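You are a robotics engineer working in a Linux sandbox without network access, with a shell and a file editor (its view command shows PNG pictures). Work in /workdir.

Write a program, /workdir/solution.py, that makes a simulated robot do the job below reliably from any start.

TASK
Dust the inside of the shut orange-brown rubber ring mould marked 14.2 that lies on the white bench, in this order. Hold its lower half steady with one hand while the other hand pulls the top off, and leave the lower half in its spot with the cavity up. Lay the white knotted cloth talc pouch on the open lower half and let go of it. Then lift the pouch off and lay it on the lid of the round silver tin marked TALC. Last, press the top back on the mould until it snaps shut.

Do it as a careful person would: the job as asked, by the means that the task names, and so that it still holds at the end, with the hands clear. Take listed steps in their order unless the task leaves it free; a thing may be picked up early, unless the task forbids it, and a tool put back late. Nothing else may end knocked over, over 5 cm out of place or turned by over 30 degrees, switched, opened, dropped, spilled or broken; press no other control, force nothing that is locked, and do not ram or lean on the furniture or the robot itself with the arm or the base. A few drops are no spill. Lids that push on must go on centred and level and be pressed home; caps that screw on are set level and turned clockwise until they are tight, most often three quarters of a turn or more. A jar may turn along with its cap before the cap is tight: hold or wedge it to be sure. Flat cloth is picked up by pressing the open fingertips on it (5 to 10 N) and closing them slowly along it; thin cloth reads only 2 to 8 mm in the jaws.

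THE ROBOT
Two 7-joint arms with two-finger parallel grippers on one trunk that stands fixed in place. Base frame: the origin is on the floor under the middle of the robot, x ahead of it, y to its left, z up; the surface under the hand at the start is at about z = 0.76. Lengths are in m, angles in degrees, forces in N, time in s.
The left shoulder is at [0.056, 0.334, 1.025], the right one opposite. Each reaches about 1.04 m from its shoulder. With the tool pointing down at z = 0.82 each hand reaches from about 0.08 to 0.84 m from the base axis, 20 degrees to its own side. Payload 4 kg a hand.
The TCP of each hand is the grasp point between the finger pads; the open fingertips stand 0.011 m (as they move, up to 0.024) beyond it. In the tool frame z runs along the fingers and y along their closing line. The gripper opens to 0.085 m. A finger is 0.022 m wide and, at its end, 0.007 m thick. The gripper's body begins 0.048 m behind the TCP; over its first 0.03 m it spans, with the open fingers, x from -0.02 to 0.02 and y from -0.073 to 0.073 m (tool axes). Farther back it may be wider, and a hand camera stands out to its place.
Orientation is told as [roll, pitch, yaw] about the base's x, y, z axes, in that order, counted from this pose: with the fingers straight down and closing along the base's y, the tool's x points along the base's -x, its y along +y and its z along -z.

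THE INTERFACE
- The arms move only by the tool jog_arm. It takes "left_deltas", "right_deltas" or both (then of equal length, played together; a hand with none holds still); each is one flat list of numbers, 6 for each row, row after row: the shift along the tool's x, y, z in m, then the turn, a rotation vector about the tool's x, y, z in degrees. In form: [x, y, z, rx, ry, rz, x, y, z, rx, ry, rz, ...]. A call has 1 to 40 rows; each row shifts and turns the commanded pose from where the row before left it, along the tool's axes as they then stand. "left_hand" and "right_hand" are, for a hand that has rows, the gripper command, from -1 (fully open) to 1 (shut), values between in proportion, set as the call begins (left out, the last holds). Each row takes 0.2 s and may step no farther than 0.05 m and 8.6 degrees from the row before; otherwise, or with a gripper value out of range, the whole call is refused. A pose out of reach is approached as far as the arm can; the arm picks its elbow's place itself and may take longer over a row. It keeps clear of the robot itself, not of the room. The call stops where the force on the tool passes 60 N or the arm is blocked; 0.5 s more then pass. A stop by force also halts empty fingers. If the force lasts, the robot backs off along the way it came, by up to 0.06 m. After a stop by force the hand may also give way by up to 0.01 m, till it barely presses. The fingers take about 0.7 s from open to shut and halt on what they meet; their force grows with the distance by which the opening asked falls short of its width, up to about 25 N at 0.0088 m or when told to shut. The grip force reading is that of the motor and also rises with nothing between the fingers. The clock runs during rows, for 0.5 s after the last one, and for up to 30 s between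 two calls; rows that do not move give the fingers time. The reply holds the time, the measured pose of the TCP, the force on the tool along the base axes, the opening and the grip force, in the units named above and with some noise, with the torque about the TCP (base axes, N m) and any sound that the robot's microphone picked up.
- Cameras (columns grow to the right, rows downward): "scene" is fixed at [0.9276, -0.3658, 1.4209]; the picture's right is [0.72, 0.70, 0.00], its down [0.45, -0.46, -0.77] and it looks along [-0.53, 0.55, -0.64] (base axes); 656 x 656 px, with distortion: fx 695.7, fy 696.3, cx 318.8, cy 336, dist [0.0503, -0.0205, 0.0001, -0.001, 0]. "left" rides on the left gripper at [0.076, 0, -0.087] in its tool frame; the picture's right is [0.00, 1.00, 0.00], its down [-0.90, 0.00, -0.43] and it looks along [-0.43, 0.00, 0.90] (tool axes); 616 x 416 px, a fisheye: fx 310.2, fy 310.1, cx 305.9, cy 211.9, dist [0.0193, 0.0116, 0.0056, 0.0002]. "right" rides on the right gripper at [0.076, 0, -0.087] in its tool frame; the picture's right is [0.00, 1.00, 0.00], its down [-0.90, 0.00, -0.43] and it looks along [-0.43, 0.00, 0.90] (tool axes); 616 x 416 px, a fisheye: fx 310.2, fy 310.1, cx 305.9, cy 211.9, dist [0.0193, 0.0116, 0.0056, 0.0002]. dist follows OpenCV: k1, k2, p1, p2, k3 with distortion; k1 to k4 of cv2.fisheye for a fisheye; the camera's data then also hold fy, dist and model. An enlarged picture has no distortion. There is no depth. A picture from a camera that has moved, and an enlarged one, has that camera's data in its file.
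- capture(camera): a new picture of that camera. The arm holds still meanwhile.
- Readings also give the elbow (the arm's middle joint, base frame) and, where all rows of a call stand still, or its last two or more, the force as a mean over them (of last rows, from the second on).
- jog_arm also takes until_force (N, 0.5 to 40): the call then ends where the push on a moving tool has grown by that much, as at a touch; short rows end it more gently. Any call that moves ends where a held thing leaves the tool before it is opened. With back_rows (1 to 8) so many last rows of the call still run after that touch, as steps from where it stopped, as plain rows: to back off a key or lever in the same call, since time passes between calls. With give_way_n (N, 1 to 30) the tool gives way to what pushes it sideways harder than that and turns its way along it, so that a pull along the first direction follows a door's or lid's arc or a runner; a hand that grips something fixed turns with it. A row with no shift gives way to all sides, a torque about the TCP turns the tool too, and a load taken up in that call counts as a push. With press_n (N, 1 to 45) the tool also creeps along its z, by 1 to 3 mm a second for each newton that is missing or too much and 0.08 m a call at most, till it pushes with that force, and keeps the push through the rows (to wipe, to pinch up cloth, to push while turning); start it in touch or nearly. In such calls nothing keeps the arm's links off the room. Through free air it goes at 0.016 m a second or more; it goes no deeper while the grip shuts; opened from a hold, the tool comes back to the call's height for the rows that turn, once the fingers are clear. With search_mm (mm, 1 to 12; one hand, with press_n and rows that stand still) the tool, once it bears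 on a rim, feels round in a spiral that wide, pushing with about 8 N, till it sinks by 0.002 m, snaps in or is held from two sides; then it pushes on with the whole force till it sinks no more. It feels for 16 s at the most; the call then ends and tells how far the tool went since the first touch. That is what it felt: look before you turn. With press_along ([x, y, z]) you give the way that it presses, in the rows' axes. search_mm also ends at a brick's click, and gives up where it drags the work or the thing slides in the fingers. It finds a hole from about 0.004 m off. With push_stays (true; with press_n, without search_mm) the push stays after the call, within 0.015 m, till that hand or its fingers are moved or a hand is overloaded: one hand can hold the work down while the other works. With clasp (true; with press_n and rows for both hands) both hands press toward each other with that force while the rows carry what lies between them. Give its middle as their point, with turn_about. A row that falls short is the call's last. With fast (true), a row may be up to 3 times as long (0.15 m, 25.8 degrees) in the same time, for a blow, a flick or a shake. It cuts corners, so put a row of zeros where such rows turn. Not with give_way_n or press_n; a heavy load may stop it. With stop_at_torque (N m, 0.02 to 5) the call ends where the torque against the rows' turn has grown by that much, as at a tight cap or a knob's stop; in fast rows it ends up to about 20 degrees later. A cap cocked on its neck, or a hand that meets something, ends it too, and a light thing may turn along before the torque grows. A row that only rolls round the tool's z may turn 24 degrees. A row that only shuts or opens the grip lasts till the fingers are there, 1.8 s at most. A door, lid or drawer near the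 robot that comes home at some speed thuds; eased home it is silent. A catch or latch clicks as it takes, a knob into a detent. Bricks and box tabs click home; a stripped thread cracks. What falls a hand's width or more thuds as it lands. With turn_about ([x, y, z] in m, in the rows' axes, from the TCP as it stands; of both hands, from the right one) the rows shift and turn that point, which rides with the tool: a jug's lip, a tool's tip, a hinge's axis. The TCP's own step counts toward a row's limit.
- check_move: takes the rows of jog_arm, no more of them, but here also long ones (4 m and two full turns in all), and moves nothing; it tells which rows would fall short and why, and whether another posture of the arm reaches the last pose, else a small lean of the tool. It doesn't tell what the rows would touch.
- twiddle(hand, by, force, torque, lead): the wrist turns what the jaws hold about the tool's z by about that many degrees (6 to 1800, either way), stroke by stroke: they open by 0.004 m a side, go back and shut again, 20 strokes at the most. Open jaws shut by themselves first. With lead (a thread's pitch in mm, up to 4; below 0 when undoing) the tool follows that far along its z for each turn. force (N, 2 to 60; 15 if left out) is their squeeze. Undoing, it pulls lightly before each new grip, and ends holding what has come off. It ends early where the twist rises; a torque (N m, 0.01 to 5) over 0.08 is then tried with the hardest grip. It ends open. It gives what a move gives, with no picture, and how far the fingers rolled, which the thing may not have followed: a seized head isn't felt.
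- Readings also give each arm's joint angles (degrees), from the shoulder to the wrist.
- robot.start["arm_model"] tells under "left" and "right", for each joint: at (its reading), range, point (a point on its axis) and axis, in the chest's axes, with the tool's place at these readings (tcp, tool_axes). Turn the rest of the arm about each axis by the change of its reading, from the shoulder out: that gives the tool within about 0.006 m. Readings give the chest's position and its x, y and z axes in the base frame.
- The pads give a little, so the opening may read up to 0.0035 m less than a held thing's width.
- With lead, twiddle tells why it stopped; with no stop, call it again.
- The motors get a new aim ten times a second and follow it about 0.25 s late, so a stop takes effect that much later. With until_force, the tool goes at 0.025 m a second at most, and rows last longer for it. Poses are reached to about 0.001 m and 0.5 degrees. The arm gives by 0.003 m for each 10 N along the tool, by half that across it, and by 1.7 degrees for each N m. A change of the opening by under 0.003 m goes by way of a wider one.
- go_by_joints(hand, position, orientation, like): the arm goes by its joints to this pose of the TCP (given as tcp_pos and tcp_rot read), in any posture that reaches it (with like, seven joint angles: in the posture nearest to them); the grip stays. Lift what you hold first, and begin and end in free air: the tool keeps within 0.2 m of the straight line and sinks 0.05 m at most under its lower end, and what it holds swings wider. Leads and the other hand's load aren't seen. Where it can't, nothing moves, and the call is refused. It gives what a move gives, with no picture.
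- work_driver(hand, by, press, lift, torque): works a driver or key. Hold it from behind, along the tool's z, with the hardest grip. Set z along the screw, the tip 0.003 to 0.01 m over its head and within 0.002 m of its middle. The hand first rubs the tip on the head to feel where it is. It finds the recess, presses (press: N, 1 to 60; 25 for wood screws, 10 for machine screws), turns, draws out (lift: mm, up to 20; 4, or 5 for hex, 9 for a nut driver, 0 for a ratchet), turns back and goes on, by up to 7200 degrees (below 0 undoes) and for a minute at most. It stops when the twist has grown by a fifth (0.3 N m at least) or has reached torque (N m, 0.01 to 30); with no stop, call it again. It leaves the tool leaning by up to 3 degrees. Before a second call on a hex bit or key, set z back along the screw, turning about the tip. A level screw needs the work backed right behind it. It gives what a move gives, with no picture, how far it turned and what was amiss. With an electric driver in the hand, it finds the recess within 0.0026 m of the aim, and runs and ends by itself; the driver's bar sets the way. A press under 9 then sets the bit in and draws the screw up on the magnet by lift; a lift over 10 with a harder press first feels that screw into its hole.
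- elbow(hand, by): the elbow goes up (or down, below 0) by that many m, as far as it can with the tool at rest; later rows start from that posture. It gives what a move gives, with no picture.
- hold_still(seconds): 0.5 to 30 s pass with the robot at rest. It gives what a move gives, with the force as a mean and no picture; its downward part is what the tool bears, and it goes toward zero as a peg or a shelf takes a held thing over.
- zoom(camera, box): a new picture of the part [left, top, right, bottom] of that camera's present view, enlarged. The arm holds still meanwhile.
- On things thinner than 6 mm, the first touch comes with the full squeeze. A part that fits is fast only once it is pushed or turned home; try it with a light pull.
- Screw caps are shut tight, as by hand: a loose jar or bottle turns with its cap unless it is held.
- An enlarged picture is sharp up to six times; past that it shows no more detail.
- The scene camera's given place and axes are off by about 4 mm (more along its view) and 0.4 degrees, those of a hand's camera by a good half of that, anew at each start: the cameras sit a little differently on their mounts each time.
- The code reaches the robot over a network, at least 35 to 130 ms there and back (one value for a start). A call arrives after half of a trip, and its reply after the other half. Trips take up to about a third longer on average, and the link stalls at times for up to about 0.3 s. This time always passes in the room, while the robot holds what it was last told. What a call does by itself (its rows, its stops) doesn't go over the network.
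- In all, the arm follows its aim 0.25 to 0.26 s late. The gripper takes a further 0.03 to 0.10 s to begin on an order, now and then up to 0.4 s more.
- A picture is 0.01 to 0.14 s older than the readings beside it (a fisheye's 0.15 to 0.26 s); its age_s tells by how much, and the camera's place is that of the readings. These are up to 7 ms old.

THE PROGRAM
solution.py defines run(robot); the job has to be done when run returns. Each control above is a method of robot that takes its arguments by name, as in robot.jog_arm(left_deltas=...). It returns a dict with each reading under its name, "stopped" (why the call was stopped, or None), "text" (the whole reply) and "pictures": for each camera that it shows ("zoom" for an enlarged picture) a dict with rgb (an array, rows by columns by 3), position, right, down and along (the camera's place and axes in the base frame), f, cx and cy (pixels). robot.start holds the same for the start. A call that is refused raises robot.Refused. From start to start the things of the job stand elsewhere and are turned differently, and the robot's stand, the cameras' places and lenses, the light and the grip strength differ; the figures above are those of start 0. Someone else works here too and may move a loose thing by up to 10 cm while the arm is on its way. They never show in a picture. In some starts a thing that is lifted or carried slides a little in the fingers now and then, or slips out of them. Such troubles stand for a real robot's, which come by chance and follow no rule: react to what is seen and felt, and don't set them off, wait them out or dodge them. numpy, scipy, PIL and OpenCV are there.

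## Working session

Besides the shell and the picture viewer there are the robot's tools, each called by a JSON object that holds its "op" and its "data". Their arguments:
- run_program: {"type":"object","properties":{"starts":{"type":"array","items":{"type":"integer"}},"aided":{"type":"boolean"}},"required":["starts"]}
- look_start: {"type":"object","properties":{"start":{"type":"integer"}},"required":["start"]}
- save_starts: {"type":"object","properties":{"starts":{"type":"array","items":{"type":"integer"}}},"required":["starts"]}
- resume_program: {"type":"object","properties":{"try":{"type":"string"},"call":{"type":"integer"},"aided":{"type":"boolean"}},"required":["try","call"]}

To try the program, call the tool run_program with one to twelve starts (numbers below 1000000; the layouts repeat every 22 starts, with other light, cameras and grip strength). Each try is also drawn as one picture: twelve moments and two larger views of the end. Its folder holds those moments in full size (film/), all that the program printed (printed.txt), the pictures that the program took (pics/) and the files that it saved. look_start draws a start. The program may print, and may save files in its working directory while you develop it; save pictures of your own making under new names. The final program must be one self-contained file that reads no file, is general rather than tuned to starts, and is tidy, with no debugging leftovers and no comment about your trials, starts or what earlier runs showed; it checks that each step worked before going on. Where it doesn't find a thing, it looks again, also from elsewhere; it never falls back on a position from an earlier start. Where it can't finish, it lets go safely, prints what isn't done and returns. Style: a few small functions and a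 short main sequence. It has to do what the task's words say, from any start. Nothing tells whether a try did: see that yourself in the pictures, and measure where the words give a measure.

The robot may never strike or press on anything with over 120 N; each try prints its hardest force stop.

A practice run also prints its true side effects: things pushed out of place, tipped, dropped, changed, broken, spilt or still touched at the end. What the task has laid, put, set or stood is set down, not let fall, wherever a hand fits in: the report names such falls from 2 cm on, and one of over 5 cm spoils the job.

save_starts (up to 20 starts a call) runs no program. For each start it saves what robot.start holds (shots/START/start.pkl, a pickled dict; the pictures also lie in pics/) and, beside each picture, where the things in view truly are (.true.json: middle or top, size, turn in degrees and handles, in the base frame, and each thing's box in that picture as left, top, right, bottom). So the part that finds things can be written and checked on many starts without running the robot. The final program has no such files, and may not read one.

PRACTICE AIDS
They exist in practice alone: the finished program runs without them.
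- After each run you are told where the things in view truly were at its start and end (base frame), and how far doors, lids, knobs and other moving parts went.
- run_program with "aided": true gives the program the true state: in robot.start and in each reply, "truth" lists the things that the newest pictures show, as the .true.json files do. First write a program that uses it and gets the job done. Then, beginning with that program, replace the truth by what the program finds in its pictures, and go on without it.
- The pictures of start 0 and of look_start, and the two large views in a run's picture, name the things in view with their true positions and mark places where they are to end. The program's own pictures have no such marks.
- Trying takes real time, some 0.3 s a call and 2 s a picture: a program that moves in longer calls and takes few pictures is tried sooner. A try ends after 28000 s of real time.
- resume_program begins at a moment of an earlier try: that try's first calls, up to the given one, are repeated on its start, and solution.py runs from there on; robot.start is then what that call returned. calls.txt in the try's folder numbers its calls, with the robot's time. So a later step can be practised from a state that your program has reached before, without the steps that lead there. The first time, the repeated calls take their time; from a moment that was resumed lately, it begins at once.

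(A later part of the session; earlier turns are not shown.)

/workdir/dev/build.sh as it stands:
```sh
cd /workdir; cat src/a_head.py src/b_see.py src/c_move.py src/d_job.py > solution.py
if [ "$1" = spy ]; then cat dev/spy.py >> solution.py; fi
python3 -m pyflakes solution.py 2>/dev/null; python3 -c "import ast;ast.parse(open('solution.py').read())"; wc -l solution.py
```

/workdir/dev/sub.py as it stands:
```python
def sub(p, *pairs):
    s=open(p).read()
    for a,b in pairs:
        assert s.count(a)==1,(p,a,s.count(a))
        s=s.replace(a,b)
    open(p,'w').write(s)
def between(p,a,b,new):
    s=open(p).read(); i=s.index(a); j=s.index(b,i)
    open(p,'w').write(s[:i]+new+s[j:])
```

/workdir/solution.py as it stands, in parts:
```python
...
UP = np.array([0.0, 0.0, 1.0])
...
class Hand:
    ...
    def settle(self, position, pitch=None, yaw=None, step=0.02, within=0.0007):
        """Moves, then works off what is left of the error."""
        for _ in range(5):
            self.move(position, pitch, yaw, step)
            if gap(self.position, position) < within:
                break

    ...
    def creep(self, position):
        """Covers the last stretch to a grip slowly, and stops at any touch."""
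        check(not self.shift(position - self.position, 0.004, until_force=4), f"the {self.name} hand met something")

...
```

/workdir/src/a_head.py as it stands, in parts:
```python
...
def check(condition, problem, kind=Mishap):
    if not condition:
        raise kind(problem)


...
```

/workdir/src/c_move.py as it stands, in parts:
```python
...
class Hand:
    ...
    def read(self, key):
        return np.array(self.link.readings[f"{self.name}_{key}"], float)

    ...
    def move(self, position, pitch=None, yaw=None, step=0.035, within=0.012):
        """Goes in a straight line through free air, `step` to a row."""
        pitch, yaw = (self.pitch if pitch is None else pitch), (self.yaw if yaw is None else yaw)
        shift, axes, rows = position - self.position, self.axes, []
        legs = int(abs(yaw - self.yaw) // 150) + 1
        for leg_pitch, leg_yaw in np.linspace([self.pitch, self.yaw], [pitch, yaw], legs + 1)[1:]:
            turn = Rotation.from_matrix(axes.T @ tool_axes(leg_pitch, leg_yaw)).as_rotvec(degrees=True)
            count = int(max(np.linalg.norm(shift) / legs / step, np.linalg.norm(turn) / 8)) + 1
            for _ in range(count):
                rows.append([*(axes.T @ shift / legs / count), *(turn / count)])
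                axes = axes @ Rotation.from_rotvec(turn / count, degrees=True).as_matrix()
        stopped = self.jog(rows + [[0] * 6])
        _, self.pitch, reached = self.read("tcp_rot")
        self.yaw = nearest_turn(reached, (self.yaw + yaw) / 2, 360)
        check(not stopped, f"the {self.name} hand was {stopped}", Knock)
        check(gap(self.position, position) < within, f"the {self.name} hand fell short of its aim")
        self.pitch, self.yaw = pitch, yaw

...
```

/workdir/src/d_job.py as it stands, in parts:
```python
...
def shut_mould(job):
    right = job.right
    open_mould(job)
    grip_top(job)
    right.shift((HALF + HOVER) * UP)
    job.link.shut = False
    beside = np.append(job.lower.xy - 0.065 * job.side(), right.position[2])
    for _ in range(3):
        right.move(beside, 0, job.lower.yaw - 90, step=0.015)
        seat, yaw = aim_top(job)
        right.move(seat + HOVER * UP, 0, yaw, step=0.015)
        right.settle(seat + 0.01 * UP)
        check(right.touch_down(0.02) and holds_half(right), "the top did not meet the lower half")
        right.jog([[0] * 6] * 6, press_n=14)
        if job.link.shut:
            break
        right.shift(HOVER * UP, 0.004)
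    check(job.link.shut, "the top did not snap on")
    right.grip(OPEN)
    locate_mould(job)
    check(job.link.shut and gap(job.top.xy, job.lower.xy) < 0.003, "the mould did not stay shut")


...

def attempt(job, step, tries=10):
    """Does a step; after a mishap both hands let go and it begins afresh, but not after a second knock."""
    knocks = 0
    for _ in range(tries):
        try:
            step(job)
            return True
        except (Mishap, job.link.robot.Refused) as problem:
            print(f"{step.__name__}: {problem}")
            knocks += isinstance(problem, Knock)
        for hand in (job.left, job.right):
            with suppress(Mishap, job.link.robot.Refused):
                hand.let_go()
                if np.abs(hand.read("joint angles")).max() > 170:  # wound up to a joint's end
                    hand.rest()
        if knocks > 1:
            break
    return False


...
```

{"op": "run_program", "data": {"starts": [2022,2023,2024,2025,2026,2027,2028,2029,2030,2031,2032]}}

```text
start 2022: the program ran to its end; ended at 225 s after 146 calls; force stops 0; side effects: none; picture: runs/052_start2022/film.png
truly, at the start (base frame, m): ring mould middle [0.52, -0.1, 0.77], turned -90.0 degrees; talc pouch middle [0.519, 0.148, 0.778]; talc tin lid middle [0.745, 0.1, 0.778], turned -90.0 degrees; power switch middle [0.695, 0.372, 0.964], turned to 90.0 degrees (shut 0.0, open 90.0); emergency stop middle [0.705, 0.363, 1.057], slid to 0.0 (shut 0.0, open 0.007); heat key middle [0.747, 0.41, 0.989], slid to -0.0 (shut 0.0, open 0.002); mould top middle [0.52, -0.1, 0.786], turned -90.0 degrees; fan key middle [0.767, 0.432, 0.989], slid to -0.0 (shut 0.0, open 0.002); time minus key middle [0.762, 0.435, 0.963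], slid to -0.0 (shut 0.0, open 0.002); back key middle [0.786, 0.453, 0.989], slid to -0.0 (shut 0.0, open 0.002); talc tin middle [0.745, 0.1, 0.771], turned -90.0 degrees; time plus key middle [0.782, 0.457, 0.963], slid to -0.0 (shut 0.0, open 0.002); third program key middle [0.778, 0.461, 0.936], slid to -0.0 (shut 0.0, open 0.002); stop key middle [0.806, 0.475, 0.989], slid to -0.0 (shut 0.0, open 0.002); temp minus key middle [0.802, 0.479, 0.963], slid to -0.0 (shut 0.0, open 0.002); second program key middle [0.797, 0.483, 0.936], slid to -0.0 (shut 0.0, open 0.002)
truly, at the end (base frame, m): ring mould middle [0.52, -0.099, 0.77], turned -90.0 degrees; talc pouch middle [0.749, 0.099, 0.801]; talc tin lid middle [0.745, 0.1, 0.778], turned -90.0 degrees; mould top middle [0.52, -0.099, 0.786], turned -90.0 degrees; wax ring middle [0.741, -0.06, 0.767], turned -104.0 degrees; steel ring tray middle [0.75, -0.07, 0.768], turned -88.0 degrees; wax ring middle [0.746, -0.019, 0.767], turned -82.0 degrees; bench scale tare button middle [0.734, -0.325, 0.779], slid to -0.0 (shut 0.0, open 0.002); emergency stop middle [0.705, 0.363, 1.057], slid to 0.0 (shut 0.0, open 0.007); talc tin middle [0.745, 0.1, 0.771], turned -90.0 degrees; bench scale middle [0.82, -0.27, 0.769], turned -90.0 degrees; rubber stamp middle [0.74, -0.44, 0.796], turned -84.0 degrees; wax offcut middle [0.852, -0.003, 0.764], turned -50.0 degrees; ring size mandrel middle [0.92, -0.08, 0.837], turned -90.0 degrees
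truly, parts that move: power switch turns from 0 (shut) to 90 (open) degrees: 90 at the start, 90 to 90 on the way, 90 at the end; emergency stop slides from 0 (shut) to 7 (open) mm: 0 at the start, 0 to 0 on the way, 0 at the end; heat key slides from 0 (shut) to 2 (open) mm: -0 at the start, -0 to -0 on the way, -0 at the end; fan key slides from 0 (shut) to 2 (open) mm: -0 at the start, -0 to -0 on the way, -0 at the end; time minus key slides from 0 (shut) to 2 (open) mm: -0 at the start, -0 to -0 on the way, -0 at the end; back key slides from 0 (shut) to 2 (open) mm: -0 at the start, -0 to -0 on the way, -0 at the end; time plus key slides from 0 (shut) to 2 (open) mm: -0 at the start, -0 to -0 on the way, -0 at the end; third program key slides from 0 (shut) to 2 (open) mm: -0 at the start, -0 to -0 on the way, -0 at the end
Done.

start 2023: the program ran to its end; ended at 240 s after 149 calls; force stops 0; side effects: none; picture: runs/052_start2023/film.png
truly, at the start (base frame, m): ring mould middle [0.52, -0.05, 0.77], turned -90.0 degrees; talc pouch middle [0.489, 0.157, 0.778]; talc tin lid middle [0.745, 0.15, 0.778], turned -90.0 degrees; zero key middle [0.743, 0.463, 0.963], slid to -0.0 (shut 0.0, open 0.002); mould top middle [0.52, -0.05, 0.786], turned -90.0 degrees; heat key middle [0.747, 0.459, 0.989], slid to -0.0 (shut 0.0, open 0.002); time minus key middle [0.762, 0.485, 0.963], slid to -0.0 (shut 0.0, open 0.002); fan key middle [0.767, 0.481, 0.989], slid to -0.0 (shut 0.0, open 0.002); time plus key middle [0.782, 0.507, 0.963], slid to -0.0 (shut 0.0, open 0.002); back key middle [0.786, 0.503, 0.989], slid to -0.0 (shut 0.0, open 0.002); third program key middle [0.778, 0.511, 0.936], slid to -0.0 (shut 0.0, open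 0.002); temp minus key middle [0.802, 0.529, 0.963], slid to -0.0 (shut 0.0, open 0.002); stop key middle [0.806, 0.525, 0.989], slid to -0.0 (shut 0.0, open 0.002); talc tin middle [0.745, 0.15, 0.771], turned -90.0 degrees; second program key middle [0.798, 0.533, 0.936], slid to -0.0 (shut 0.0, open 0.002); bench scale tare button middle [0.734, -0.275, 0.779], slid to -0.0 (shut 0.0, open 0.002)
truly, at the end (base frame, m): ring mould middle [0.519, -0.048, 0.77], turned -89.0 degrees; talc pouch middle [0.743, 0.147, 0.801]; talc tin lid middle [0.745, 0.15, 0.778], turned -90.0 degrees; mould top middle [0.519, -0.048, 0.786], turned -89.0 degrees; wax ring middle [0.741, -0.01, 0.767], turned -104.0 degrees; steel ring tray middle [0.75, -0.02, 0.768], turned -88.0 degrees; wax ring middle [0.746, 0.031, 0.767], turned -82.0 degrees; bench scale tare button middle [0.734, -0.275, 0.779], slid to -0.0 (shut 0.0, open 0.002); talc tin middle [0.745, 0.15, 0.771], turned -90.0 degrees; bench scale middle [0.82, -0.22, 0.769], turned -90.0 degrees; rubber stamp middle [0.74, -0.39, 0.796], turned -84.0 degrees; wax offcut middle [0.852, 0.047, 0.764], turned -50.0 degrees; ring size mandrel middle [0.92, -0.03, 0.837], turned -90.0 degrees
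truly, parts that move: zero key slides from 0 (shut) to 2 (open) mm: -0 at the start, -0 to -0 on the way, -0 at the end; heat key slides from 0 (shut) to 2 (open) mm: -0 at the start, -0 to -0 on the way, -0 at the end; time minus key slides from 0 (shut) to 2 (open) mm: -0 at the start, -0 to -0 on the way, -0 at the end; fan key slides from 0 (shut) to 2 (open) mm: -0 at the start, -0 to -0 on the way, -0 at the end; time plus key slides from 0 (shut) to 2 (open) mm: -0 at the start, -0 to -0 on the way, -0 at the end; back key slides from 0 (shut) to 2 (open) mm: -0 at the start, -0 to -0 on the way, -0 at the end; third program key slides from 0 (shut) to 2 (open) mm: -0 at the start, -0 to -0 on the way, -0 at the end; temp minus key slides from 0 (shut) to 2 (open) mm: -0 at the start, -0 to -0 on the way, -0 at the end
Done.

start 2024: the program ran to its end; ended at 250 s after 173 calls; force stops 0; side effects: none; picture: runs/052_start2024/film.png
truly, at the start (base frame, m): ring mould middle [0.52, -0.05, 0.77], turned -90.0 degrees; talc pouch middle [0.505, 0.22, 0.778]; talc tin lid middle [0.745, 0.15, 0.778], turned -90.0 degrees; mould top middle [0.52, -0.05, 0.786], turned -90.0 degrees; emergency stop middle [0.705, 0.413, 1.057], slid to 0.0 (shut 0.0, open 0.007); power switch middle [0.695, 0.422, 0.964], turned to 90.0 degrees (shut 0.0, open 90.0); heat key middle [0.747, 0.459, 0.989], slid to -0.0 (shut 0.0, open 0.002); bench scale tare button middle [0.734, -0.275, 0.779], slid to -0.0 (shut 0.0, open 0.002); talc tin middle [0.745, 0.15, 0.771], turned -90.0 degrees
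truly, at the end (base frame, m): ring mould middle [0.52, -0.047, 0.77], turned -91.0 degrees; talc pouch middle [0.743, 0.153, 0.801]; talc tin lid middle [0.745, 0.15, 0.778], turned -90.0 degrees; mould top middle [0.52, -0.047, 0.786], turned -90.0 degrees; wax ring middle [0.741, -0.01, 0.767], turned -104.0 degrees; steel ring tray middle [0.75, -0.02, 0.768], turned -88.0 degrees; wax ring middle [0.746, 0.031, 0.767], turned -82.0 degrees; bench scale tare button middle [0.734, -0.275, 0.779], slid to -0.0 (shut 0.0, open 0.002); talc tin middle [0.745, 0.15, 0.771], turned -90.0 degrees; bench scale middle [0.82, -0.22, 0.769], turned -90.0 degrees; rubber stamp middle [0.74, -0.39, 0.796], turned -84.0 degrees; wax offcut middle [0.852, 0.047, 0.764], turned -50.0 degrees; ring size mandrel middle [0.92, -0.03, 0.837], turned -90.0 degrees; wax offcut middle [0.881, 0.179, 0.767], turned -80.0 degrees
truly, parts that move: emergency stop slides from 0 (shut) to 7 (open) mm: 0 at the start, 0 to 0 on the way, 0 at the end; power switch turns from 0 (shut) to 90 (open) degrees: 90 at the start, 90 to 90 on the way, 90 at the end; heat key slides from 0 (shut) to 2 (open) mm: -0 at the start, -0 to -0 on the way, -0 at the end; bench scale tare button slides from 0 (shut) to 2 (open) mm: -0 at the start, -0 to -0 on the way, -0 at the end; top unit drawer slides from 0 (shut) to 370 (open) mm: -0 at the start, -0 to -0 on the way, -0 at the end; time minus key slides from 0 (shut) to 2 (open) mm: -0 at the start, -0 to -0 on the way, -0 at the end; fan key slides from 0 (shut) to 2 (open) mm: -0 at the start, -0 to -0 on the way, -0 at the end; time plus key slides from 0 (shut) to 2 (open) mm: -0 at the start, -0 to -0 on the way, -0 at the end
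open_mould: the left hand was stopped in row 6 (left hand): the held thing left the tool; the commanded pose is now the measured one
Done.

start 2025: the program ran to its end; ended at 231 s after 159 calls; force stops 0; side effects: none; picture: runs/052_start2025/film.png
truly, at the start (base frame, m): ring mould middle [0.57, -0.15, 0.77], turned -90.0 degrees; talc pouch middle [0.683, 0.23, 0.778]; talc tin lid middle [0.795, 0.05, 0.778], turned -90.0 degrees; mould top middle [0.57, -0.15, 0.786], turned -90.0 degrees; power switch middle [0.745, 0.322, 0.964], turned to 90.0 degrees (shut 0.0, open 90.0); wax ring middle [0.791, -0.11, 0.767], turned -104.0 degrees; wax ring middle [0.796, -0.069, 0.767], turned -82.0 degrees; steel ring tray middle [0.8, -0.12, 0.768], turned -88.0 degrees; bench scale tare button middle [0.784, -0.375, 0.779], slid to -0.0 (shut 0.0, open 0.002); talc tin middle [0.795, 0.05, 0.771], turned -90.0 degrees; second program key middle [0.848, 0.433, 0.936], slid to -0.0 (shut 0.0, open 0.002); temp plus key middle [0.872, 0.451, 0.963], slid to -0.0 (shut 0.0, open 0.002); first program key middle [0.867, 0.455, 0.936], slid to -0.0 (shut 0.0, open 0.002)
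truly, at the end (base frame, m): ring mould middle [0.57, -0.15, 0.77], turned -90.0 degrees; talc pouch middle [0.794, 0.051, 0.801]; talc tin lid middle [0.795, 0.05, 0.778], turned -90.0 degrees; mould top middle [0.57, -0.15, 0.786], turned -90.0 degrees; wax ring middle [0.791, -0.11, 0.767], turned -104.0 degrees; steel ring tray middle [0.8, -0.12, 0.768], turned -88.0 degrees; wax ring middle [0.796, -0.069, 0.767], turned -82.0 degrees; bench scale tare button middle [0.784, -0.375, 0.779], slid to -0.0 (shut 0.0, open 0.002); talc tin middle [0.795, 0.05, 0.771], turned -90.0 degrees; bench scale middle [0.87, -0.32, 0.769], turned -90.0 degrees; rubber stamp middle [0.79, -0.49, 0.796], turned -84.0 degrees; wax offcut middle [0.902, -0.053, 0.764], turned -50.0 degrees; ring size mandrel middle [0.97, -0.13, 0.837], turned -90.0 degrees; wax offcut middle [0.931, 0.079, 0.767], turned -80.0 degrees
truly, parts that move: power switch turns from 0 (shut) to 90 (open) degrees: 90 at the start, 90 to 90 on the way, 90 at the end; bench scale tare button slides from 0 (shut) to 2 (open) mm: -0 at the start, -0 to -0 on the way, -0 at the end; second program key slides from 0 (shut) to 2 (open) mm: -0 at the start, -0 to -0 on the way, -0 at the end; temp plus key slides from 0 (shut) to 2 (open) mm: -0 at the start, -0 to -0 on the way, -0 at the end; first program key slides from 0 (shut) to 2 (open) mm: -0 at the start, -0 to -0 on the way, -0 at the end; top unit drawer slides from 0 (shut) to 370 (open) mm: -0 at the start, -0 to -0 on the way, -0 at the end; second unit drawer slides from 0 (shut) to 370 (open) mm: 0 at the start, 0 to 0 on the way, 0 at the end; third program key slides from 0 (shut) to 2 (open) mm: -0 at the start, -0 to -0 on the way,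 -0 at the end
Done.

start 2026: the program ran to its end; ended at 221 s after 150 calls; force stops 0; side effects: none; picture: runs/052_start2026/film.png
truly, at the start (base frame, m): ring mould middle [0.52, -0.05, 0.77], turned -90.0 degrees; talc pouch middle [0.566, 0.254, 0.778]; talc tin lid middle [0.745, 0.15, 0.778], turned -90.0 degrees; power switch middle [0.695, 0.422, 0.964], turned to 90.0 degrees (shut 0.0, open 90.0); mould top middle [0.52, -0.05, 0.786], turned -90.0 degrees; bench scale tare button middle [0.734, -0.275, 0.779], slid to -0.0 (shut 0.0, open 0.002); back key middle [0.786, 0.503, 0.989], slid to -0.0 (shut 0.0, open 0.002); stop key middle [0.806, 0.525, 0.989], slid to -0.0 (shut 0.0, open 0.002); temp minus key middle [0.802, 0.529, 0.963], slid to -0.0 (shut 0.0, open 0.002); rubber stamp middle [0.74, -0.39, 0.796], turned -84.0 degrees; talc tin middle [0.745, 0.15, 0.771], turned -90.0 degrees; wax ring middle [0.741, -0.01, 0.767], turned -104.0 degrees; steel ring tray middle [0.75, -0.02, 0.768], turned -88.0 degrees; start key middle [0.826, 0.547, 0.989], slid to -0.0 (shut 0.0, open 0.002); bench scale middle [0.82, -0.22, 0.769], turned -90.0 degrees; temp plus key middle [0.822, 0.551, 0.963], slid to -0.0 (shut 0.0, open 0.002)
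truly, at the end (base frame, m): ring mould middle [0.52, -0.048, 0.77], turned -90.0 degrees; talc pouch middle [0.748, 0.159, 0.801]; talc tin lid middle [0.745, 0.15, 0.778], turned -90.0 degrees; mould top middle [0.52, -0.048, 0.786], turned -90.0 degrees; wax ring middle [0.741, -0.01, 0.767], turned -104.0 degrees; steel ring tray middle [0.75, -0.02, 0.768], turned -88.0 degrees; wax ring middle [0.746, 0.031, 0.767], turned -82.0 degrees; bench scale tare button middle [0.734, -0.275, 0.779], slid to -0.0 (shut 0.0, open 0.002); talc tin middle [0.745, 0.15, 0.771], turned -90.0 degrees; bench scale middle [0.82, -0.22, 0.769], turned -90.0 degrees; rubber stamp middle [0.74, -0.39, 0.796], turned -84.0 degrees; wax offcut middle [0.852, 0.047, 0.764], turned -50.0 degrees; ring size mandrel middle [0.92, -0.03, 0.837], turned -90.0 degrees; wax offcut middle [0.881, 0.179, 0.767], turned -80.0 degrees
truly, parts that move: power switch turns from 0 (shut) to 90 (open) degrees: 90 at the start, 90 to 90 on the way, 90 at the end; bench scale tare button slides from 0 (shut) to 2 (open) mm: -0 at the start, -0 to -0 on the way, -0 at the end; back key slides from 0 (shut) to 2 (open) mm: -0 at the start, -0 to -0 on the way, -0 at the end; stop key slides from 0 (shut) to 2 (open) mm: -0 at the start, -0 to -0 on the way, -0 at the end; temp minus key slides from 0 (shut) to 2 (open) mm: -0 at the start, -0 to -0 on the way, -0 at the end; start key slides from 0 (shut) to 2 (open) mm: -0 at the start, -0 to -0 on the way, -0 at the end; temp plus key slides from 0 (shut) to 2 (open) mm: -0 at the start, -0 to -0 on the way, -0 at the end
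Done.

start 2027: the program ran to its end; ended at 270 s after 188 calls; force stops 0; side effects: none; picture: runs/052_start2027/film.png
truly, at the start (base frame, m): ring mould middle [0.52, -0.05, 0.77], turned -90.0 degrees; talc pouch middle [0.511, 0.217, 0.778]; talc tin lid middle [0.745, 0.15, 0.778], turned -90.0 degrees; mould top middle [0.52, -0.05, 0.786], turned -90.0 degrees; power switch middle [0.695, 0.422, 0.964], turned to 90.0 degrees (shut 0.0, open 90.0); bench scale tare button middle [0.734, -0.275, 0.779], slid to -0.0 (shut 0.0, open 0.002); talc tin middle [0.745, 0.15, 0.771], turned -90.0 degrees; wax ring middle [0.741, -0.01, 0.767], turned -104.0 degrees; steel ring tray middle [0.75, -0.02, 0.768], turned -88.0 degrees; wax ring middle [0.746, 0.031, 0.767], turned -82.0 degrees; bench scale middle [0.82, -0.22, 0.769], turned -90.0 degrees; rubber stamp middle [0.74, -0.39, 0.796], turned -84.0 degrees; wax offcut middle [0.881, 0.179, 0.767], turned -80.0 degrees
truly, at the end (base frame, m): ring mould middle [0.519, -0.051, 0.77], turned -90.0 degrees; talc pouch middle [0.747, 0.149, 0.801]; talc tin lid middle [0.745, 0.15, 0.778], turned -90.0 degrees; mould top middle [0.512, -0.147, 0.769], turned -104.0 degrees; wax ring middle [0.741, -0.01, 0.767], turned -104.0 degrees; bench scale tare button middle [0.734, -0.275, 0.779], slid to -0.0 (shut 0.0, open 0.002); steel ring tray middle [0.75, -0.02, 0.768], turned -88.0 degrees; wax ring middle [0.746, 0.031, 0.767], turned -82.0 degrees; talc tin middle [0.745, 0.15, 0.771], turned -90.0 degrees; bench scale middle [0.82, -0.22, 0.769], turned -90.0 degrees; rubber stamp middle [0.74, -0.39, 0.796], turned -84.0 degrees; wax offcut middle [0.852, 0.047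, 0.764], turned -50.0 degrees; ring size mandrel middle [0.92, -0.03, 0.837], turned -90.0 degrees; wax offcut middle [0.881, 0.179, 0.767], turned -80.0 degrees
truly, parts that move: power switch turns from 0 (shut) to 90 (open) degrees: 90 at the start, 90 to 90 on the way, 90 at the end; bench scale tare button slides from 0 (shut) to 2 (open) mm: -0 at the start, -0 to -0 on the way, -0 at the end
open_mould: the left hand was stopped in row 7 (left hand): the held thing left the tool; the commanded pose is now the measured one
shut_mould: the right hand was stopped in row 3 (right hand): the held thing left the tool; the commanded pose is now the measured one
shut_mould: the right hand was stopped in row 3 (right hand): the held thing left the tool; the commanded pose is now the measured one
Not done: press the top back on

start 2028: the program ran to its end; ended at 235 s after 152 calls; force stops 0; side effects: none; picture: runs/052_start2028/film.png
truly, at the start (base frame, m): ring mould middle [0.47, -0.1, 0.77], turned -90.0 degrees; talc pouch middle [0.449, 0.021, 0.778]; talc tin lid middle [0.695, 0.1, 0.778], turned -90.0 degrees; bench scale tare button middle [0.684, -0.325, 0.779], slid to -0.0 (shut 0.0, open 0.002); rubber stamp middle [0.69, -0.44, 0.796], turned -84.0 degrees; emergency stop middle [0.655, 0.363, 1.057], slid to 0.0 (shut 0.0, open 0.007); mould top middle [0.47, -0.1, 0.786], turned -90.0 degrees; bench scale middle [0.77, -0.27, 0.769], turned -90.0 degrees; wax ring middle [0.691, -0.06, 0.767], turned -104.0 degrees; steel ring tray middle [0.7, -0.07, 0.768], turned -88.0 degrees; wax ring middle [0.696, -0.019, 0.767], turned -82.0 degrees; ink pad middle [0.72, -0.58, 0.768], turned -90.0 degrees; batch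 card middle [0.84, -0.46, 0.76]; back key middle [0.736, 0.453, 0.989], slid to -0.0 (shut 0.0, open 0.002); talc tin middle [0.695, 0.1, 0.771], turned -90.0 degrees; ring size mandrel middle [0.87, -0.08, 0.837], turned -90.0 degrees
truly, at the end (base frame, m): ring mould middle [0.469, -0.1, 0.77], turned -90.0 degrees; talc pouch middle [0.69, 0.095, 0.801]; talc tin lid middle [0.695, 0.1, 0.778], turned -90.0 degrees; mould top middle [0.469, -0.1, 0.786], turned -89.0 degrees; wax ring middle [0.691, -0.06, 0.767], turned -104.0 degrees; steel ring tray middle [0.7, -0.07, 0.768], turned -88.0 degrees; wax ring middle [0.696, -0.019, 0.767], turned -82.0 degrees; bench scale tare button middle [0.684, -0.325, 0.779], slid to -0.0 (shut 0.0, open 0.002); talc tin middle [0.695, 0.1, 0.771], turned -90.0 degrees; bench scale middle [0.77, -0.27, 0.769], turned -90.0 degrees; rubber stamp middle [0.69, -0.44, 0.796], turned -84.0 degrees; wax offcut middle [0.802, -0.003, 0.764], turned -50.0 degrees; ring size mandrel middle [0.87, -0.08, 0.837], turned -90.0 degrees
truly, parts that move: bench scale tare button slides from 0 (shut) to 2 (open) mm: -0 at the start, -0 to -0 on the way, -0 at the end; emergency stop slides from 0 (shut) to 7 (open) mm: 0 at the start, 0 to 0 on the way, 0 at the end; back key slides from 0 (shut) to 2 (open) mm: -0 at the start, -0 to -0 on the way, -0 at the end; second unit drawer slides from 0 (shut) to 370 (open) mm: 0 at the start, 0 to 0 on the way, 0 at the end; temp minus key slides from 0 (shut) to 2 (open) mm: -0 at the start, -0 to -0 on the way, -0 at the end; stop key slides from 0 (shut) to 2 (open) mm: -0 at the start, -0 to -0 on the way, -0 at the end
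Done.

start 2029: the program ran to its end; ended at 234 s after 151 calls; force stops 0; side effects: none; picture: runs/052_start2029/film.png
truly, at the start (base frame, m): ring mould middle [0.52, -0.15, 0.77], turned -90.0 degrees; talc pouch middle [0.47, 0.033, 0.778]; talc tin lid middle [0.745, 0.05, 0.778], turned -90.0 degrees; power switch middle [0.695, 0.322, 0.964], turned to 90.0 degrees (shut 0.0, open 90.0); mould top middle [0.52, -0.15, 0.786], turned -90.0 degrees; back key middle [0.786, 0.403, 0.989], slid to -0.0 (shut 0.0, open 0.002); bench scale tare button middle [0.734, -0.375, 0.779], slid to -0.0 (shut 0.0, open 0.002); stop key middle [0.806, 0.425, 0.989], slid to -0.0 (shut 0.0, open 0.002); temp minus key middle [0.802, 0.429, 0.963], slid to -0.0 (shut 0.0, open 0.002); talc tin middle [0.745, 0.05, 0.771], turned -90.0 degrees; start key middle [0.826, 0.447, 0.989], slid to -0.0 (shut 0.0, open 0.002); temp plus key middle [0.821, 0.451, 0.963], slid to -0.0 (shut 0.0, open 0.002); rubber stamp middle [0.74, -0.49, 0.796], turned -84.0 degrees; first program key middle [0.817, 0.455, 0.936], slid to -0.0 (shut 0.0, open 0.002); wax ring middle [0.741, -0.11, 0.767], turned -104.0 degrees; steel ring tray middle [0.75, -0.12, 0.768], turned -88.0 degrees
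truly, at the end (base frame, m): ring mould middle [0.519, -0.15, 0.77], turned -90.0 degrees; talc pouch middle [0.745, 0.058, 0.801]; talc tin lid middle [0.745, 0.05, 0.778], turned -90.0 degrees; mould top middle [0.519, -0.15, 0.786], turned -89.0 degrees; wax ring middle [0.741, -0.11, 0.767], turned -104.0 degrees; steel ring tray middle [0.75, -0.12, 0.768], turned -88.0 degrees; wax ring middle [0.746, -0.069, 0.767], turned -82.0 degrees; bench scale tare button middle [0.734, -0.375, 0.779], slid to -0.0 (shut 0.0, open 0.002); talc tin middle [0.745, 0.05, 0.771], turned -90.0 degrees; bench scale middle [0.82, -0.32, 0.769], turned -90.0 degrees; rubber stamp middle [0.74, -0.49, 0.796], turned -84.0 degrees; wax offcut middle [0.852, -0.053, 0.764], turned -50.0 degrees; ring size mandrel middle [0.92, -0.13, 0.837], turned -90.0 degrees; wax offcut middle [0.881, 0.079, 0.767], turned -80.0 degrees
truly, parts that move: power switch turns from 0 (shut) to 90 (open) degrees: 90 at the start, 90 to 90 on the way, 90 at the end; back key slides from 0 (shut) to 2 (open) mm: -0 at the start, -0 to -0 on the way, -0 at the end; bench scale tare button slides from 0 (shut) to 2 (open) mm: -0 at the start, -0 to -0 on the way, -0 at the end; stop key slides from 0 (shut) to 2 (open) mm: -0 at the start, -0 to -0 on the way, -0 at the end; temp minus key slides from 0 (shut) to 2 (open) mm: -0 at the start, -0 to -0 on the way, -0 at the end; start key slides from 0 (shut) to 2 (open) mm: -0 at the start, -0 to -0 on the way, -0 at the end; temp plus key slides from 0 (shut) to 2 (open) mm: -0 at the start, -0 to -0 on the way, -0 at the end; first program key slides from 0 (shut) to 2 (open) mm: -0 at the start, -0 to -0 on the way, -0 at the end
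Done.

start 2030: the program ran to its end; ended at 222 s after 147 calls; force stops 0; side effects: none; picture: runs/052_start2030/film.png
truly, at the start (base frame, m): ring mould middle [0.52, -0.1, 0.77], turned -90.0 degrees; talc pouch middle [0.563, 0.122, 0.778]; talc tin lid middle [0.745, 0.1, 0.778], turned -90.0 degrees; mould top middle [0.52, -0.1, 0.786], turned -90.0 degrees; power switch middle [0.695, 0.372, 0.964], turned to 90.0 degrees (shut 0.0, open 90.0); talc tin middle [0.745, 0.1, 0.771], turned -90.0 degrees; wax ring middle [0.741, -0.06, 0.767], turned -104.0 degrees; steel ring tray middle [0.75, -0.07, 0.768], turned -88.0 degrees; bench scale tare button middle [0.734, -0.325, 0.779], slid to -0.0 (shut 0.0, open 0.002); wax ring middle [0.746, -0.019, 0.767], turned -82.0 degrees; bench scale middle [0.82, -0.27, 0.769], turned -90.0 degrees; rubber stamp middle [0.74, -0.44, 0.796], turned -84.0 degrees; wax offcut middle [0.852, -0.003, 0.764], turned -50.0 degrees
truly, at the end (base frame, m): ring mould middle [0.519, -0.1, 0.77], turned -90.0 degrees; talc pouch middle [0.744, 0.111, 0.801]; talc tin lid middle [0.745, 0.1, 0.778], turned -90.0 degrees; mould top middle [0.519, -0.1, 0.786], turned -89.0 degrees; wax ring middle [0.741, -0.06, 0.767], turned -104.0 degrees; steel ring tray middle [0.75, -0.07, 0.768], turned -88.0 degrees; wax ring middle [0.746, -0.019, 0.767], turned -82.0 degrees; bench scale tare button middle [0.734, -0.325, 0.779], slid to -0.0 (shut 0.0, open 0.002); talc tin middle [0.745, 0.1, 0.771], turned -90.0 degrees; bench scale middle [0.82, -0.27, 0.769], turned -90.0 degrees; rubber stamp middle [0.74, -0.44, 0.796], turned -84.0 degrees; wax offcut middle [0.852, -0.003, 0.764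], turned -50.0 degrees; ring size mandrel middle [0.92, -0.08, 0.837], turned -90.0 degrees
truly, parts that move: power switch turns from 0 (shut) to 90 (open) degrees: 90 at the start, 90 to 90 on the way, 90 at the end; bench scale tare button slides from 0 (shut) to 2 (open) mm: -0 at the start, -0 to -0 on the way, -0 at the end
Done.

start 2031: the program ran to its end; ended at 233 s after 149 calls; force stops 0; side effects: none; picture: runs/052_start2031/film.png
truly, at the start (base frame, m): ring mould middle [0.57, -0.1, 0.77], turned -90.0 degrees; talc pouch middle [0.579, 0.258, 0.778]; talc tin lid middle [0.795, 0.1, 0.778], turned -90.0 degrees; mould top middle [0.57, -0.1, 0.786], turned -90.0 degrees; power switch middle [0.745, 0.372, 0.964], turned to 90.0 degrees (shut 0.0, open 90.0); bench scale tare button middle [0.784, -0.325, 0.779], slid to -0.0 (shut 0.0, open 0.002); wax ring middle [0.791, -0.06, 0.767], turned -104.0 degrees; steel ring tray middle [0.8, -0.07, 0.768], turned -88.0 degrees; wax ring middle [0.796, -0.019, 0.767], turned -82.0 degrees; stop key middle [0.856, 0.475, 0.989], slid to -0.0 (shut 0.0, open 0.002); rubber stamp middle [0.79, -0.44, 0.796], turned -84.0 degrees
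truly, at the end (base frame, m): ring mould middle [0.571, -0.1, 0.77], turned -90.0 degrees; talc pouch middle [0.796, 0.102, 0.801]; talc tin lid middle [0.795, 0.1, 0.778], turned -90.0 degrees; mould top middle [0.571, -0.1, 0.786], turned -90.0 degrees; wax ring middle [0.791, -0.06, 0.767], turned -104.0 degrees; steel ring tray middle [0.8, -0.07, 0.768], turned -88.0 degrees; wax ring middle [0.796, -0.019, 0.767], turned -82.0 degrees; bench scale tare button middle [0.784, -0.325, 0.779], slid to -0.0 (shut 0.0, open 0.002); talc tin middle [0.795, 0.1, 0.771], turned -90.0 degrees; bench scale middle [0.87, -0.27, 0.769], turned -90.0 degrees; rubber stamp middle [0.79, -0.44, 0.796], turned -84.0 degrees; wax offcut middle [0.902, -0.003, 0.764], turned -50.0 degrees; ring size mandrel middle [0.97, -0.08, 0.837], turned -90.0 degrees; wax offcut middle [0.931, 0.129, 0.767], turned -80.0 degrees
truly, parts that move: power switch turns from 0 (shut) to 90 (open) degrees: 90 at the start, 90 to 90 on the way, 90 at the end; bench scale tare button slides from 0 (shut) to 2 (open) mm: -0 at the start, -0 to -0 on the way, -0 at the end; stop key slides from 0 (shut) to 2 (open) mm: -0 at the start, -0 to -0 on the way, -0 at the end; top unit drawer slides from 0 (shut) to 370 (open) mm: -0 at the start, -0 to -0 on the way, -0 at the end; second unit drawer slides from 0 (shut) to 370 (open) mm: 0 at the start, 0 to 0 on the way, 0 at the end
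Done.

start 2032: the program ran to its end; ended at 233 s after 158 calls; force stops 0; side effects: none; picture: runs/052_start2032/film.png
truly, at the start (base frame, m): ring mould middle [0.52, -0.1, 0.77], turned -90.0 degrees; talc pouch middle [0.555, 0.306, 0.778]; talc tin lid middle [0.745, 0.1, 0.778], turned -90.0 degrees; mould top middle [0.52, -0.1, 0.786], turned -90.0 degrees; emergency stop middle [0.705, 0.363, 1.057], slid to 0.0 (shut 0.0, open 0.007); heat key middle [0.747, 0.409, 0.989], slid to -0.0 (shut 0.0, open 0.002); wax ring middle [0.741, -0.06, 0.767], turned -104.0 degrees; zero key middle [0.743, 0.413, 0.963], slid to -0.0 (shut 0.0, open 0.002); steel ring tray middle [0.75, -0.07, 0.768], turned -88.0 degrees; wax ring middle [0.746, -0.019, 0.767], turned -82.0 degrees; bench scale tare button middle [0.734, -0.325, 0.779], slid to -0.0 (shut 0.0, open 0.002); fan key middle [0.767, 0.431, 0.989], slid to -0.0 (shut 0.0, open 0.002); time minus key middle [0.762, 0.435, 0.963], slid to -0.0 (shut 0.0, open 0.002); back key middle [0.786, 0.453, 0.989], slid to -0.0 (shut 0.0, open 0.002); talc tin middle [0.745, 0.1, 0.771], turned -90.0 degrees; time plus key middle [0.782, 0.457, 0.963], slid to -0.0 (shut 0.0, open 0.002)
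truly, at the end (base frame, m): ring mould middle [0.519, -0.1, 0.77], turned -90.0 degrees; talc pouch middle [0.747, 0.096, 0.801]; talc tin lid middle [0.745, 0.1, 0.778], turned -90.0 degrees; mould top middle [0.519, -0.1, 0.786], turned -90.0 degrees; wax ring middle [0.741, -0.06, 0.767], turned -104.0 degrees; steel ring tray middle [0.75, -0.07, 0.768], turned -88.0 degrees; wax ring middle [0.746, -0.019, 0.767], turned -82.0 degrees; bench scale tare button middle [0.734, -0.325, 0.779], slid to -0.0 (shut 0.0, open 0.002); talc tin middle [0.745, 0.1, 0.771], turned -90.0 degrees; bench scale middle [0.82, -0.27, 0.769], turned -90.0 degrees; rubber stamp middle [0.74, -0.44, 0.796], turned -84.0 degrees; wax offcut middle [0.852, -0.003, 0.764], turned -50.0 degrees; ring size mandrel middle [0.92, -0.08, 0.837], turned -90.0 degrees; wax offcut middle [0.881, 0.129, 0.767], turned -80.0 degrees
truly, parts that move: emergency stop slides from 0 (shut) to 7 (open) mm: 0 at the start, 0 to 0 on the way, 0 at the end; heat key slides from 0 (shut) to 2 (open) mm: -0 at the start, -0 to -0 on the way, -0 at the end; zero key slides from 0 (shut) to 2 (open) mm: -0 at the start, -0 to -0 on the way, -0 at the end; bench scale tare button slides from 0 (shut) to 2 (open) mm: -0 at the start, -0 to -0 on the way, -0 at the end; fan key slides from 0 (shut) to 2 (open) mm: -0 at the start, -0 to -0 on the way, -0 at the end; time minus key slides from 0 (shut) to 2 (open) mm: -0 at the start, -0 to -0 on the way, -0 at the end; back key slides from 0 (shut) to 2 (open) mm: -0 at the start, -0 to -0 on the way, -0 at the end; time plus key slides from 0 (shut) to 2 (open) mm: -0 at the start, -0 to -0 on the way, -0 at the end
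Done.
```

```bash
cd /workdir && python3 - <<'E'
exec(open('dev/sub.py').read())
sub('src/c_move.py',('''        check(not stopped, f"the {self.name} hand was {stopped}", Knock)
''','''        check("left the tool" not in str(stopped), f"what the {self.name} hand held slipped out")
        check(not stopped, f"the {self.name} hand was {stopped}", Knock)
'''))
E
bash dev/build.sh spy; cat dev/lg.sh
```

```text
874 solution.py
# usage: lg.sh run from to
bash /workdir/dev/log.sh $1 $2 $3 400 | grep -v -E '^[0-9]+ (look|move<look_ahead|move<view|move<park|move<rise|move<settle)[^=]*$' | sed -E -e 's/ J\[[^]]*\]//' -e 's/ t[0-9.]+ / /' | cut -c1-${4:-200}
```

{"op": "run_program", "data": {"starts": [2027], "aided": true}}

```text
start 2027: the program ran to its end; ended at 290 s after 209 calls; force stops 0; side effects: none; picture: runs/053_start2027/film.png
truly, at the start (base frame, m): ring mould middle [0.52, -0.05, 0.77], turned -90.0 degrees; talc pouch middle [0.511, 0.217, 0.778]; talc tin lid middle [0.745, 0.15, 0.778], turned -90.0 degrees; mould top middle [0.52, -0.05, 0.786], turned -90.0 degrees; power switch middle [0.695, 0.422, 0.964], turned to 90.0 degrees (shut 0.0, open 90.0); bench scale tare button middle [0.734, -0.275, 0.779], slid to -0.0 (shut 0.0, open 0.002); talc tin middle [0.745, 0.15, 0.771], turned -90.0 degrees; wax ring middle [0.741, -0.01, 0.767], turned -104.0 degrees; steel ring tray middle [0.75, -0.02, 0.768], turned -88.0 degrees; wax ring middle [0.746, 0.031, 0.767], turned -82.0 degrees; bench scale middle [0.82, -0.22, 0.769], turned -90.0 degrees; rubber stamp middle [0.74, -0.39, 0.796], turned -84.0 degrees; wax offcut middle [0.881, 0.179, 0.767], turned -80.0 degrees
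truly, at the end (base frame, m): ring mould middle [0.523, -0.041, 0.77], turned -88.0 degrees; talc pouch middle [0.745, 0.156, 0.801]; talc tin lid middle [0.745, 0.15, 0.778], turned -90.0 degrees; mould top middle [0.523, -0.041, 0.786], turned -87.0 degrees; wax ring middle [0.741, -0.01, 0.767], turned -104.0 degrees; steel ring tray middle [0.75, -0.02, 0.768], turned -88.0 degrees; wax ring middle [0.746, 0.031, 0.767], turned -82.0 degrees; bench scale tare button middle [0.734, -0.275, 0.779], slid to -0.0 (shut 0.0, open 0.002); talc tin middle [0.745, 0.15, 0.771], turned -90.0 degrees; bench scale middle [0.82, -0.22, 0.769], turned -90.0 degrees; rubber stamp middle [0.74, -0.39, 0.796], turned -84.0 degrees; wax offcut middle [0.852, 0.047, 0.764], turned -50.0 degrees; ring size mandrel middle [0.92, -0.03, 0.837], turned -90.0 degrees; wax offcut middle [0.881, 0.179, 0.767], turned -80.0 degrees
truly, parts that move: power switch turns from 0 (shut) to 90 (open) degrees: 90 at the start, 90 to 90 on the way, 90 at the end; bench scale tare button slides from 0 (shut) to 2 (open) mm: -0 at the start, -0 to -0 on the way, -0 at the end
shut_mould: the top did not meet the lower half
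Done.
```

```bash
cd /workdir && grep -n -E "top=|low=|PRINT|aim_top|find_h" runs/053_start2027/log.txt | sed -E -e 's/ J\[[^]]*\]//' | cut -c1-330
```

```text
44:40 shift<pull_top_off<open_mould t57.3 L [0.5196, -0.0425, 0.8024] [0.0, -17.8, -90.1] F[2.0, -2.5, -5.2] w0.068 g39.8 ['heard: pop']  low=[0.519, -0.049, 0.772, -90.0, 0] top=[0.519, -0.049, 0.789, -90.0, 0]
45:41 move<pull_top_off<open_mould t59.3 L [0.5184, -0.0416, 0.8239] [0.1, -18.0, -90.2] F[-0.4, 0.9, -0.4] w0.068 g39.7   low=[0.52, -0.05, 0.77, -90.0, 0] top=[0.518, -0.048, 0.81, -90.0, 0]
50:46 move<lay_top_aside<pull_top_off t67.5 L [0.5186, -0.1065, 0.8249] [-0.3, -18.4, -90.1] F[0.4, -0.2, -0.4] w0.068 g39.6   top=[0.519, -0.113, 0.811, -90.0, 0]
51:47 move<lay_top_aside<pull_top_off t69.1 L [0.5183, -0.1535, 0.8128] [0.0, -18.0, -90.2] F[0.4, -0.4, -1.2] w0.068 g39.4   top=[0.518, -0.16, 0.799, -90.0, 0]
52:48 shift<touch_down<let_go t73.1 L [0.5182, -0.1518, 0.7826] [0.0, -18.1, -90.2] F[-1.0, 0.7, -0.6] w0.068 g39.0 ['TOUCH']  top=[0.518, -0.158, 0.769, -90.0, 0]
60:   > find_halves (0.5198 -0.0502 yaw -0.1 h 0.0175 t 0.0) (0.5177 -0.1595 yaw -0.3 h 0.0175 t 0.0)
64:   > find_halves (0.5196 -0.0502 yaw -0.3 h 0.0175 t 0.0) (0.5174 -0.1594 yaw -0.3 h 0.0175 t 0.0)
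151:   > find_halves (0.5197 -0.0503 yaw -0.2 h 0.0175 t 0.0) (0.5174 -0.1597 yaw -0.6 h 0.0175 t 0.0)
161:142 shift<shut_mould<run t211.1 R [0.5161, -0.1592, 0.8188] [-0.2, 0.0, -90.9] F[-0.4, 0.7, -0.4] w0.0681 g38.1   top=[0.516, -0.158, 0.806, -90.0, 0]
162:143 move<shut_mould<run t212.4 R [0.5187, -0.1144, 0.8193] [0.2, -0.2, -90.0] F[-0.4, 0.5, -0.2] w0.0681 g37.6   top=[0.519, -0.113, 0.807, -89.0, 0]
163:144 look<aim_top<g  
164:145 look<aim_top<g  
165:   > aim_top [ 0.52017634 -0.05087572  0.79878708] -90.62251299280031
166:146 move<shut_mould<run t215.9 R [0.5202, -0.0526, 0.8193] [-0.3, 0.1, -90.6] F[-0.4, -0.2, 1.3] w0.0681 g36.9   low=[0.52, -0.04, 0.77, -88.0, 0] top=[0.52, -0.062, 0.788, -90.0, 20]
167:147 move<settle<shut_mould t216.8 R [0.521, -0.0485, 0.8148] [0.0, 0.2, -90.5] F[-2.8, 1.8, 10.2] w0.0681 g36.8   top=[0.521, -0.061, 0.788, -90.0, 9]
168:148 move<settle<shut_mould t217.8 R [0.5217, -0.0481, 0.813] [0.7, 0.3, -90.5] F[-5.1, 2.1, 18.7] w0.0606 g11.2   top=[0.525, -0.061, 0.788, -90.0, 4]
169:149 move<settle<shut_mould t218.8 R [0.5221, -0.0485, 0.8128] [0.9, 0.6, -90.6] F[-3.9, 4.7, 22.3] w0.0606 g10.9   low=[0.522, -0.041, 0.77, -87.0, 0]
171:151 move<settle<shut_mould t220.7 R [0.5223, -0.0496, 0.8127] [0.9, 0.2, -90.6] F[0.9, 8.1, 29.8] w0.061 g13.4   top=[0.525, -0.063, 0.788, -90.0, 4]
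172:152 shift<touch_down<shut_mould t221.8 R [0.5228, -0.0502, 0.8134] [1.3, 0.2, -90.7] F[-1.7, -0.1, 2.0] w0.0579 g0.6 ['TOUCH']  top=[0.527, -0.063, 0.788, -91.0, 4]
173:PRINT shut_mould: the top did not meet the lower half
174:153 grip<let_go<run t223.0 R [0.5229, -0.0503, 0.8118] [0.8, 0.4, -90.7] F[-0.4, 0.7, 0.2] w0.0853 g0.1   top=[0.528, -0.065, 0.787, -93.0, 13]
180:   > find_halves None None
190:   > find_heap (0.5214 -0.0424 yaw 2.5 h 0.0175 t 0.0) (0.5269 -0.0644 yaw -2.5 h 0.0366 t 12.7)
199:176 shift<open_mould<shut_mould t249.5 R [0.527, -0.0638, 0.8166] [-0.1, 0.1, -92.5] F[-0.6, -0.1, -0.6] w0.0687 g39.1   top=[0.527, -0.064, 0.805, -93.0, 14]
200:177 move<lay_top_aside<open_mould t250.8 R [0.5243, -0.1071, 0.8168] [-0.1, 0.1, -92.5] F[-1.2, 0.7, -1.1] w0.0687 g39.5   top=[0.524, -0.107, 0.805, -93.0, 13]
201:178 move<lay_top_aside<open_mould t252.4 R [0.5263, -0.153, 0.8068] [-0.1, 0.1, -92.5] F[0.4, -0.8, -0.4] w0.0687 g38.8   top=[0.526, -0.153, 0.795, -93.0, 13]
202:179 shift<touch_down<let_go t255.3 R [0.5265, -0.1525, 0.7873] [0.0, 0.1, -92.5] F[-0.8, -0.5, 0.5] w0.0687 g38.7 ['TOUCH']  top=[0.526, -0.153, 0.775, -93.0, 13]
203:180 grip<let_go<lay_top_aside t256.3 R [0.5269, -0.1516, 0.7872] [-0.1, 0.1, -92.5] F[0.0, 0.7, 0.5] w0.0854 g0.1   top=[0.527, -0.15, 0.769, -93.0, 0]
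209:   > find_halves (0.5213 -0.0423 yaw 2.3 h 0.0175 t 0.0) (0.5258 -0.1520 yaw -3.2 h 0.0175 t 0.0)
218:194 shift<shut_mould<run t272.4 R [0.5275, -0.153, 0.8192] [0.0, 0.2, -93.1] F[-0.5, -0.5, -0.6] w0.0679 g38.2   top=[0.527, -0.151, 0.806, -93.0, 0]
219:195 move<shut_mould<run t274.0 R [0.5223, -0.106, 0.8182] [-0.4, -0.2, -87.9] F[0.1, 0.8, 0.1] w0.0679 g38.0   top=[0.522, -0.104, 0.806, -87.0, 1]
220:196 look<aim_top<g  
221:197 look<aim_top<g  
222:   > aim_top [ 0.52207769 -0.04346219  0.79885768] -88.35672428790402
223:198 move<shut_mould<run t277.5 R [0.5222, -0.0444, 0.8186] [0.3, -0.1, -88.4] F[0.2, -0.4, -0.3] w0.0679 g37.6   top=[0.522, -0.042, 0.806, -88.0, 0]
224:199 move<settle<shut_mould t278.5 R [0.5216, -0.0447, 0.8082] [-0.2, 0.2, -88.4] F[0.4, 0.3, -0.9] w0.0679 g37.8   top=[0.521, -0.042, 0.796, -88.0, 0]
225:200 move<settle<shut_mould t279.5 R [0.5224, -0.0425, 0.8091] [-0.2, 0.1, -88.4] F[-0.4, -1.4, -0.1] w0.0679 g38.0   top=[0.522, -0.04, 0.796, -88.0, 0]
228:203 shift<touch_down<shut_mould t283.4 R [0.5234, -0.0435, 0.8] [-0.2, 0.1, -87.9] F[0.3, -0.7, 0.1] w0.0679 g38.1 ['TOUCH']  top=[0.523, -0.041, 0.787, -87.0, 0]
235:   > find_halves (0.5231 -0.0408 yaw 2.5 h 0.0175 t 0.0) (0.5231 -0.0408 yaw 2.5 h 0.0350 t 0.0)
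236:PRINT Done.
```

```bash
cd /workdir && python3 - <<'E'
exec(open('dev/sub.py').read())
sub('src/d_job.py',('''        right.settle(seat + 0.01 * UP)
''','''        right.creep(seat + 0.012 * UP)
        right.settle(seat + 0.01 * UP)
'''),('tries=10','tries=15'))
E
bash dev/build.sh; cp solution.py dev/final_v5.py
```

```text
812 solution.py
```

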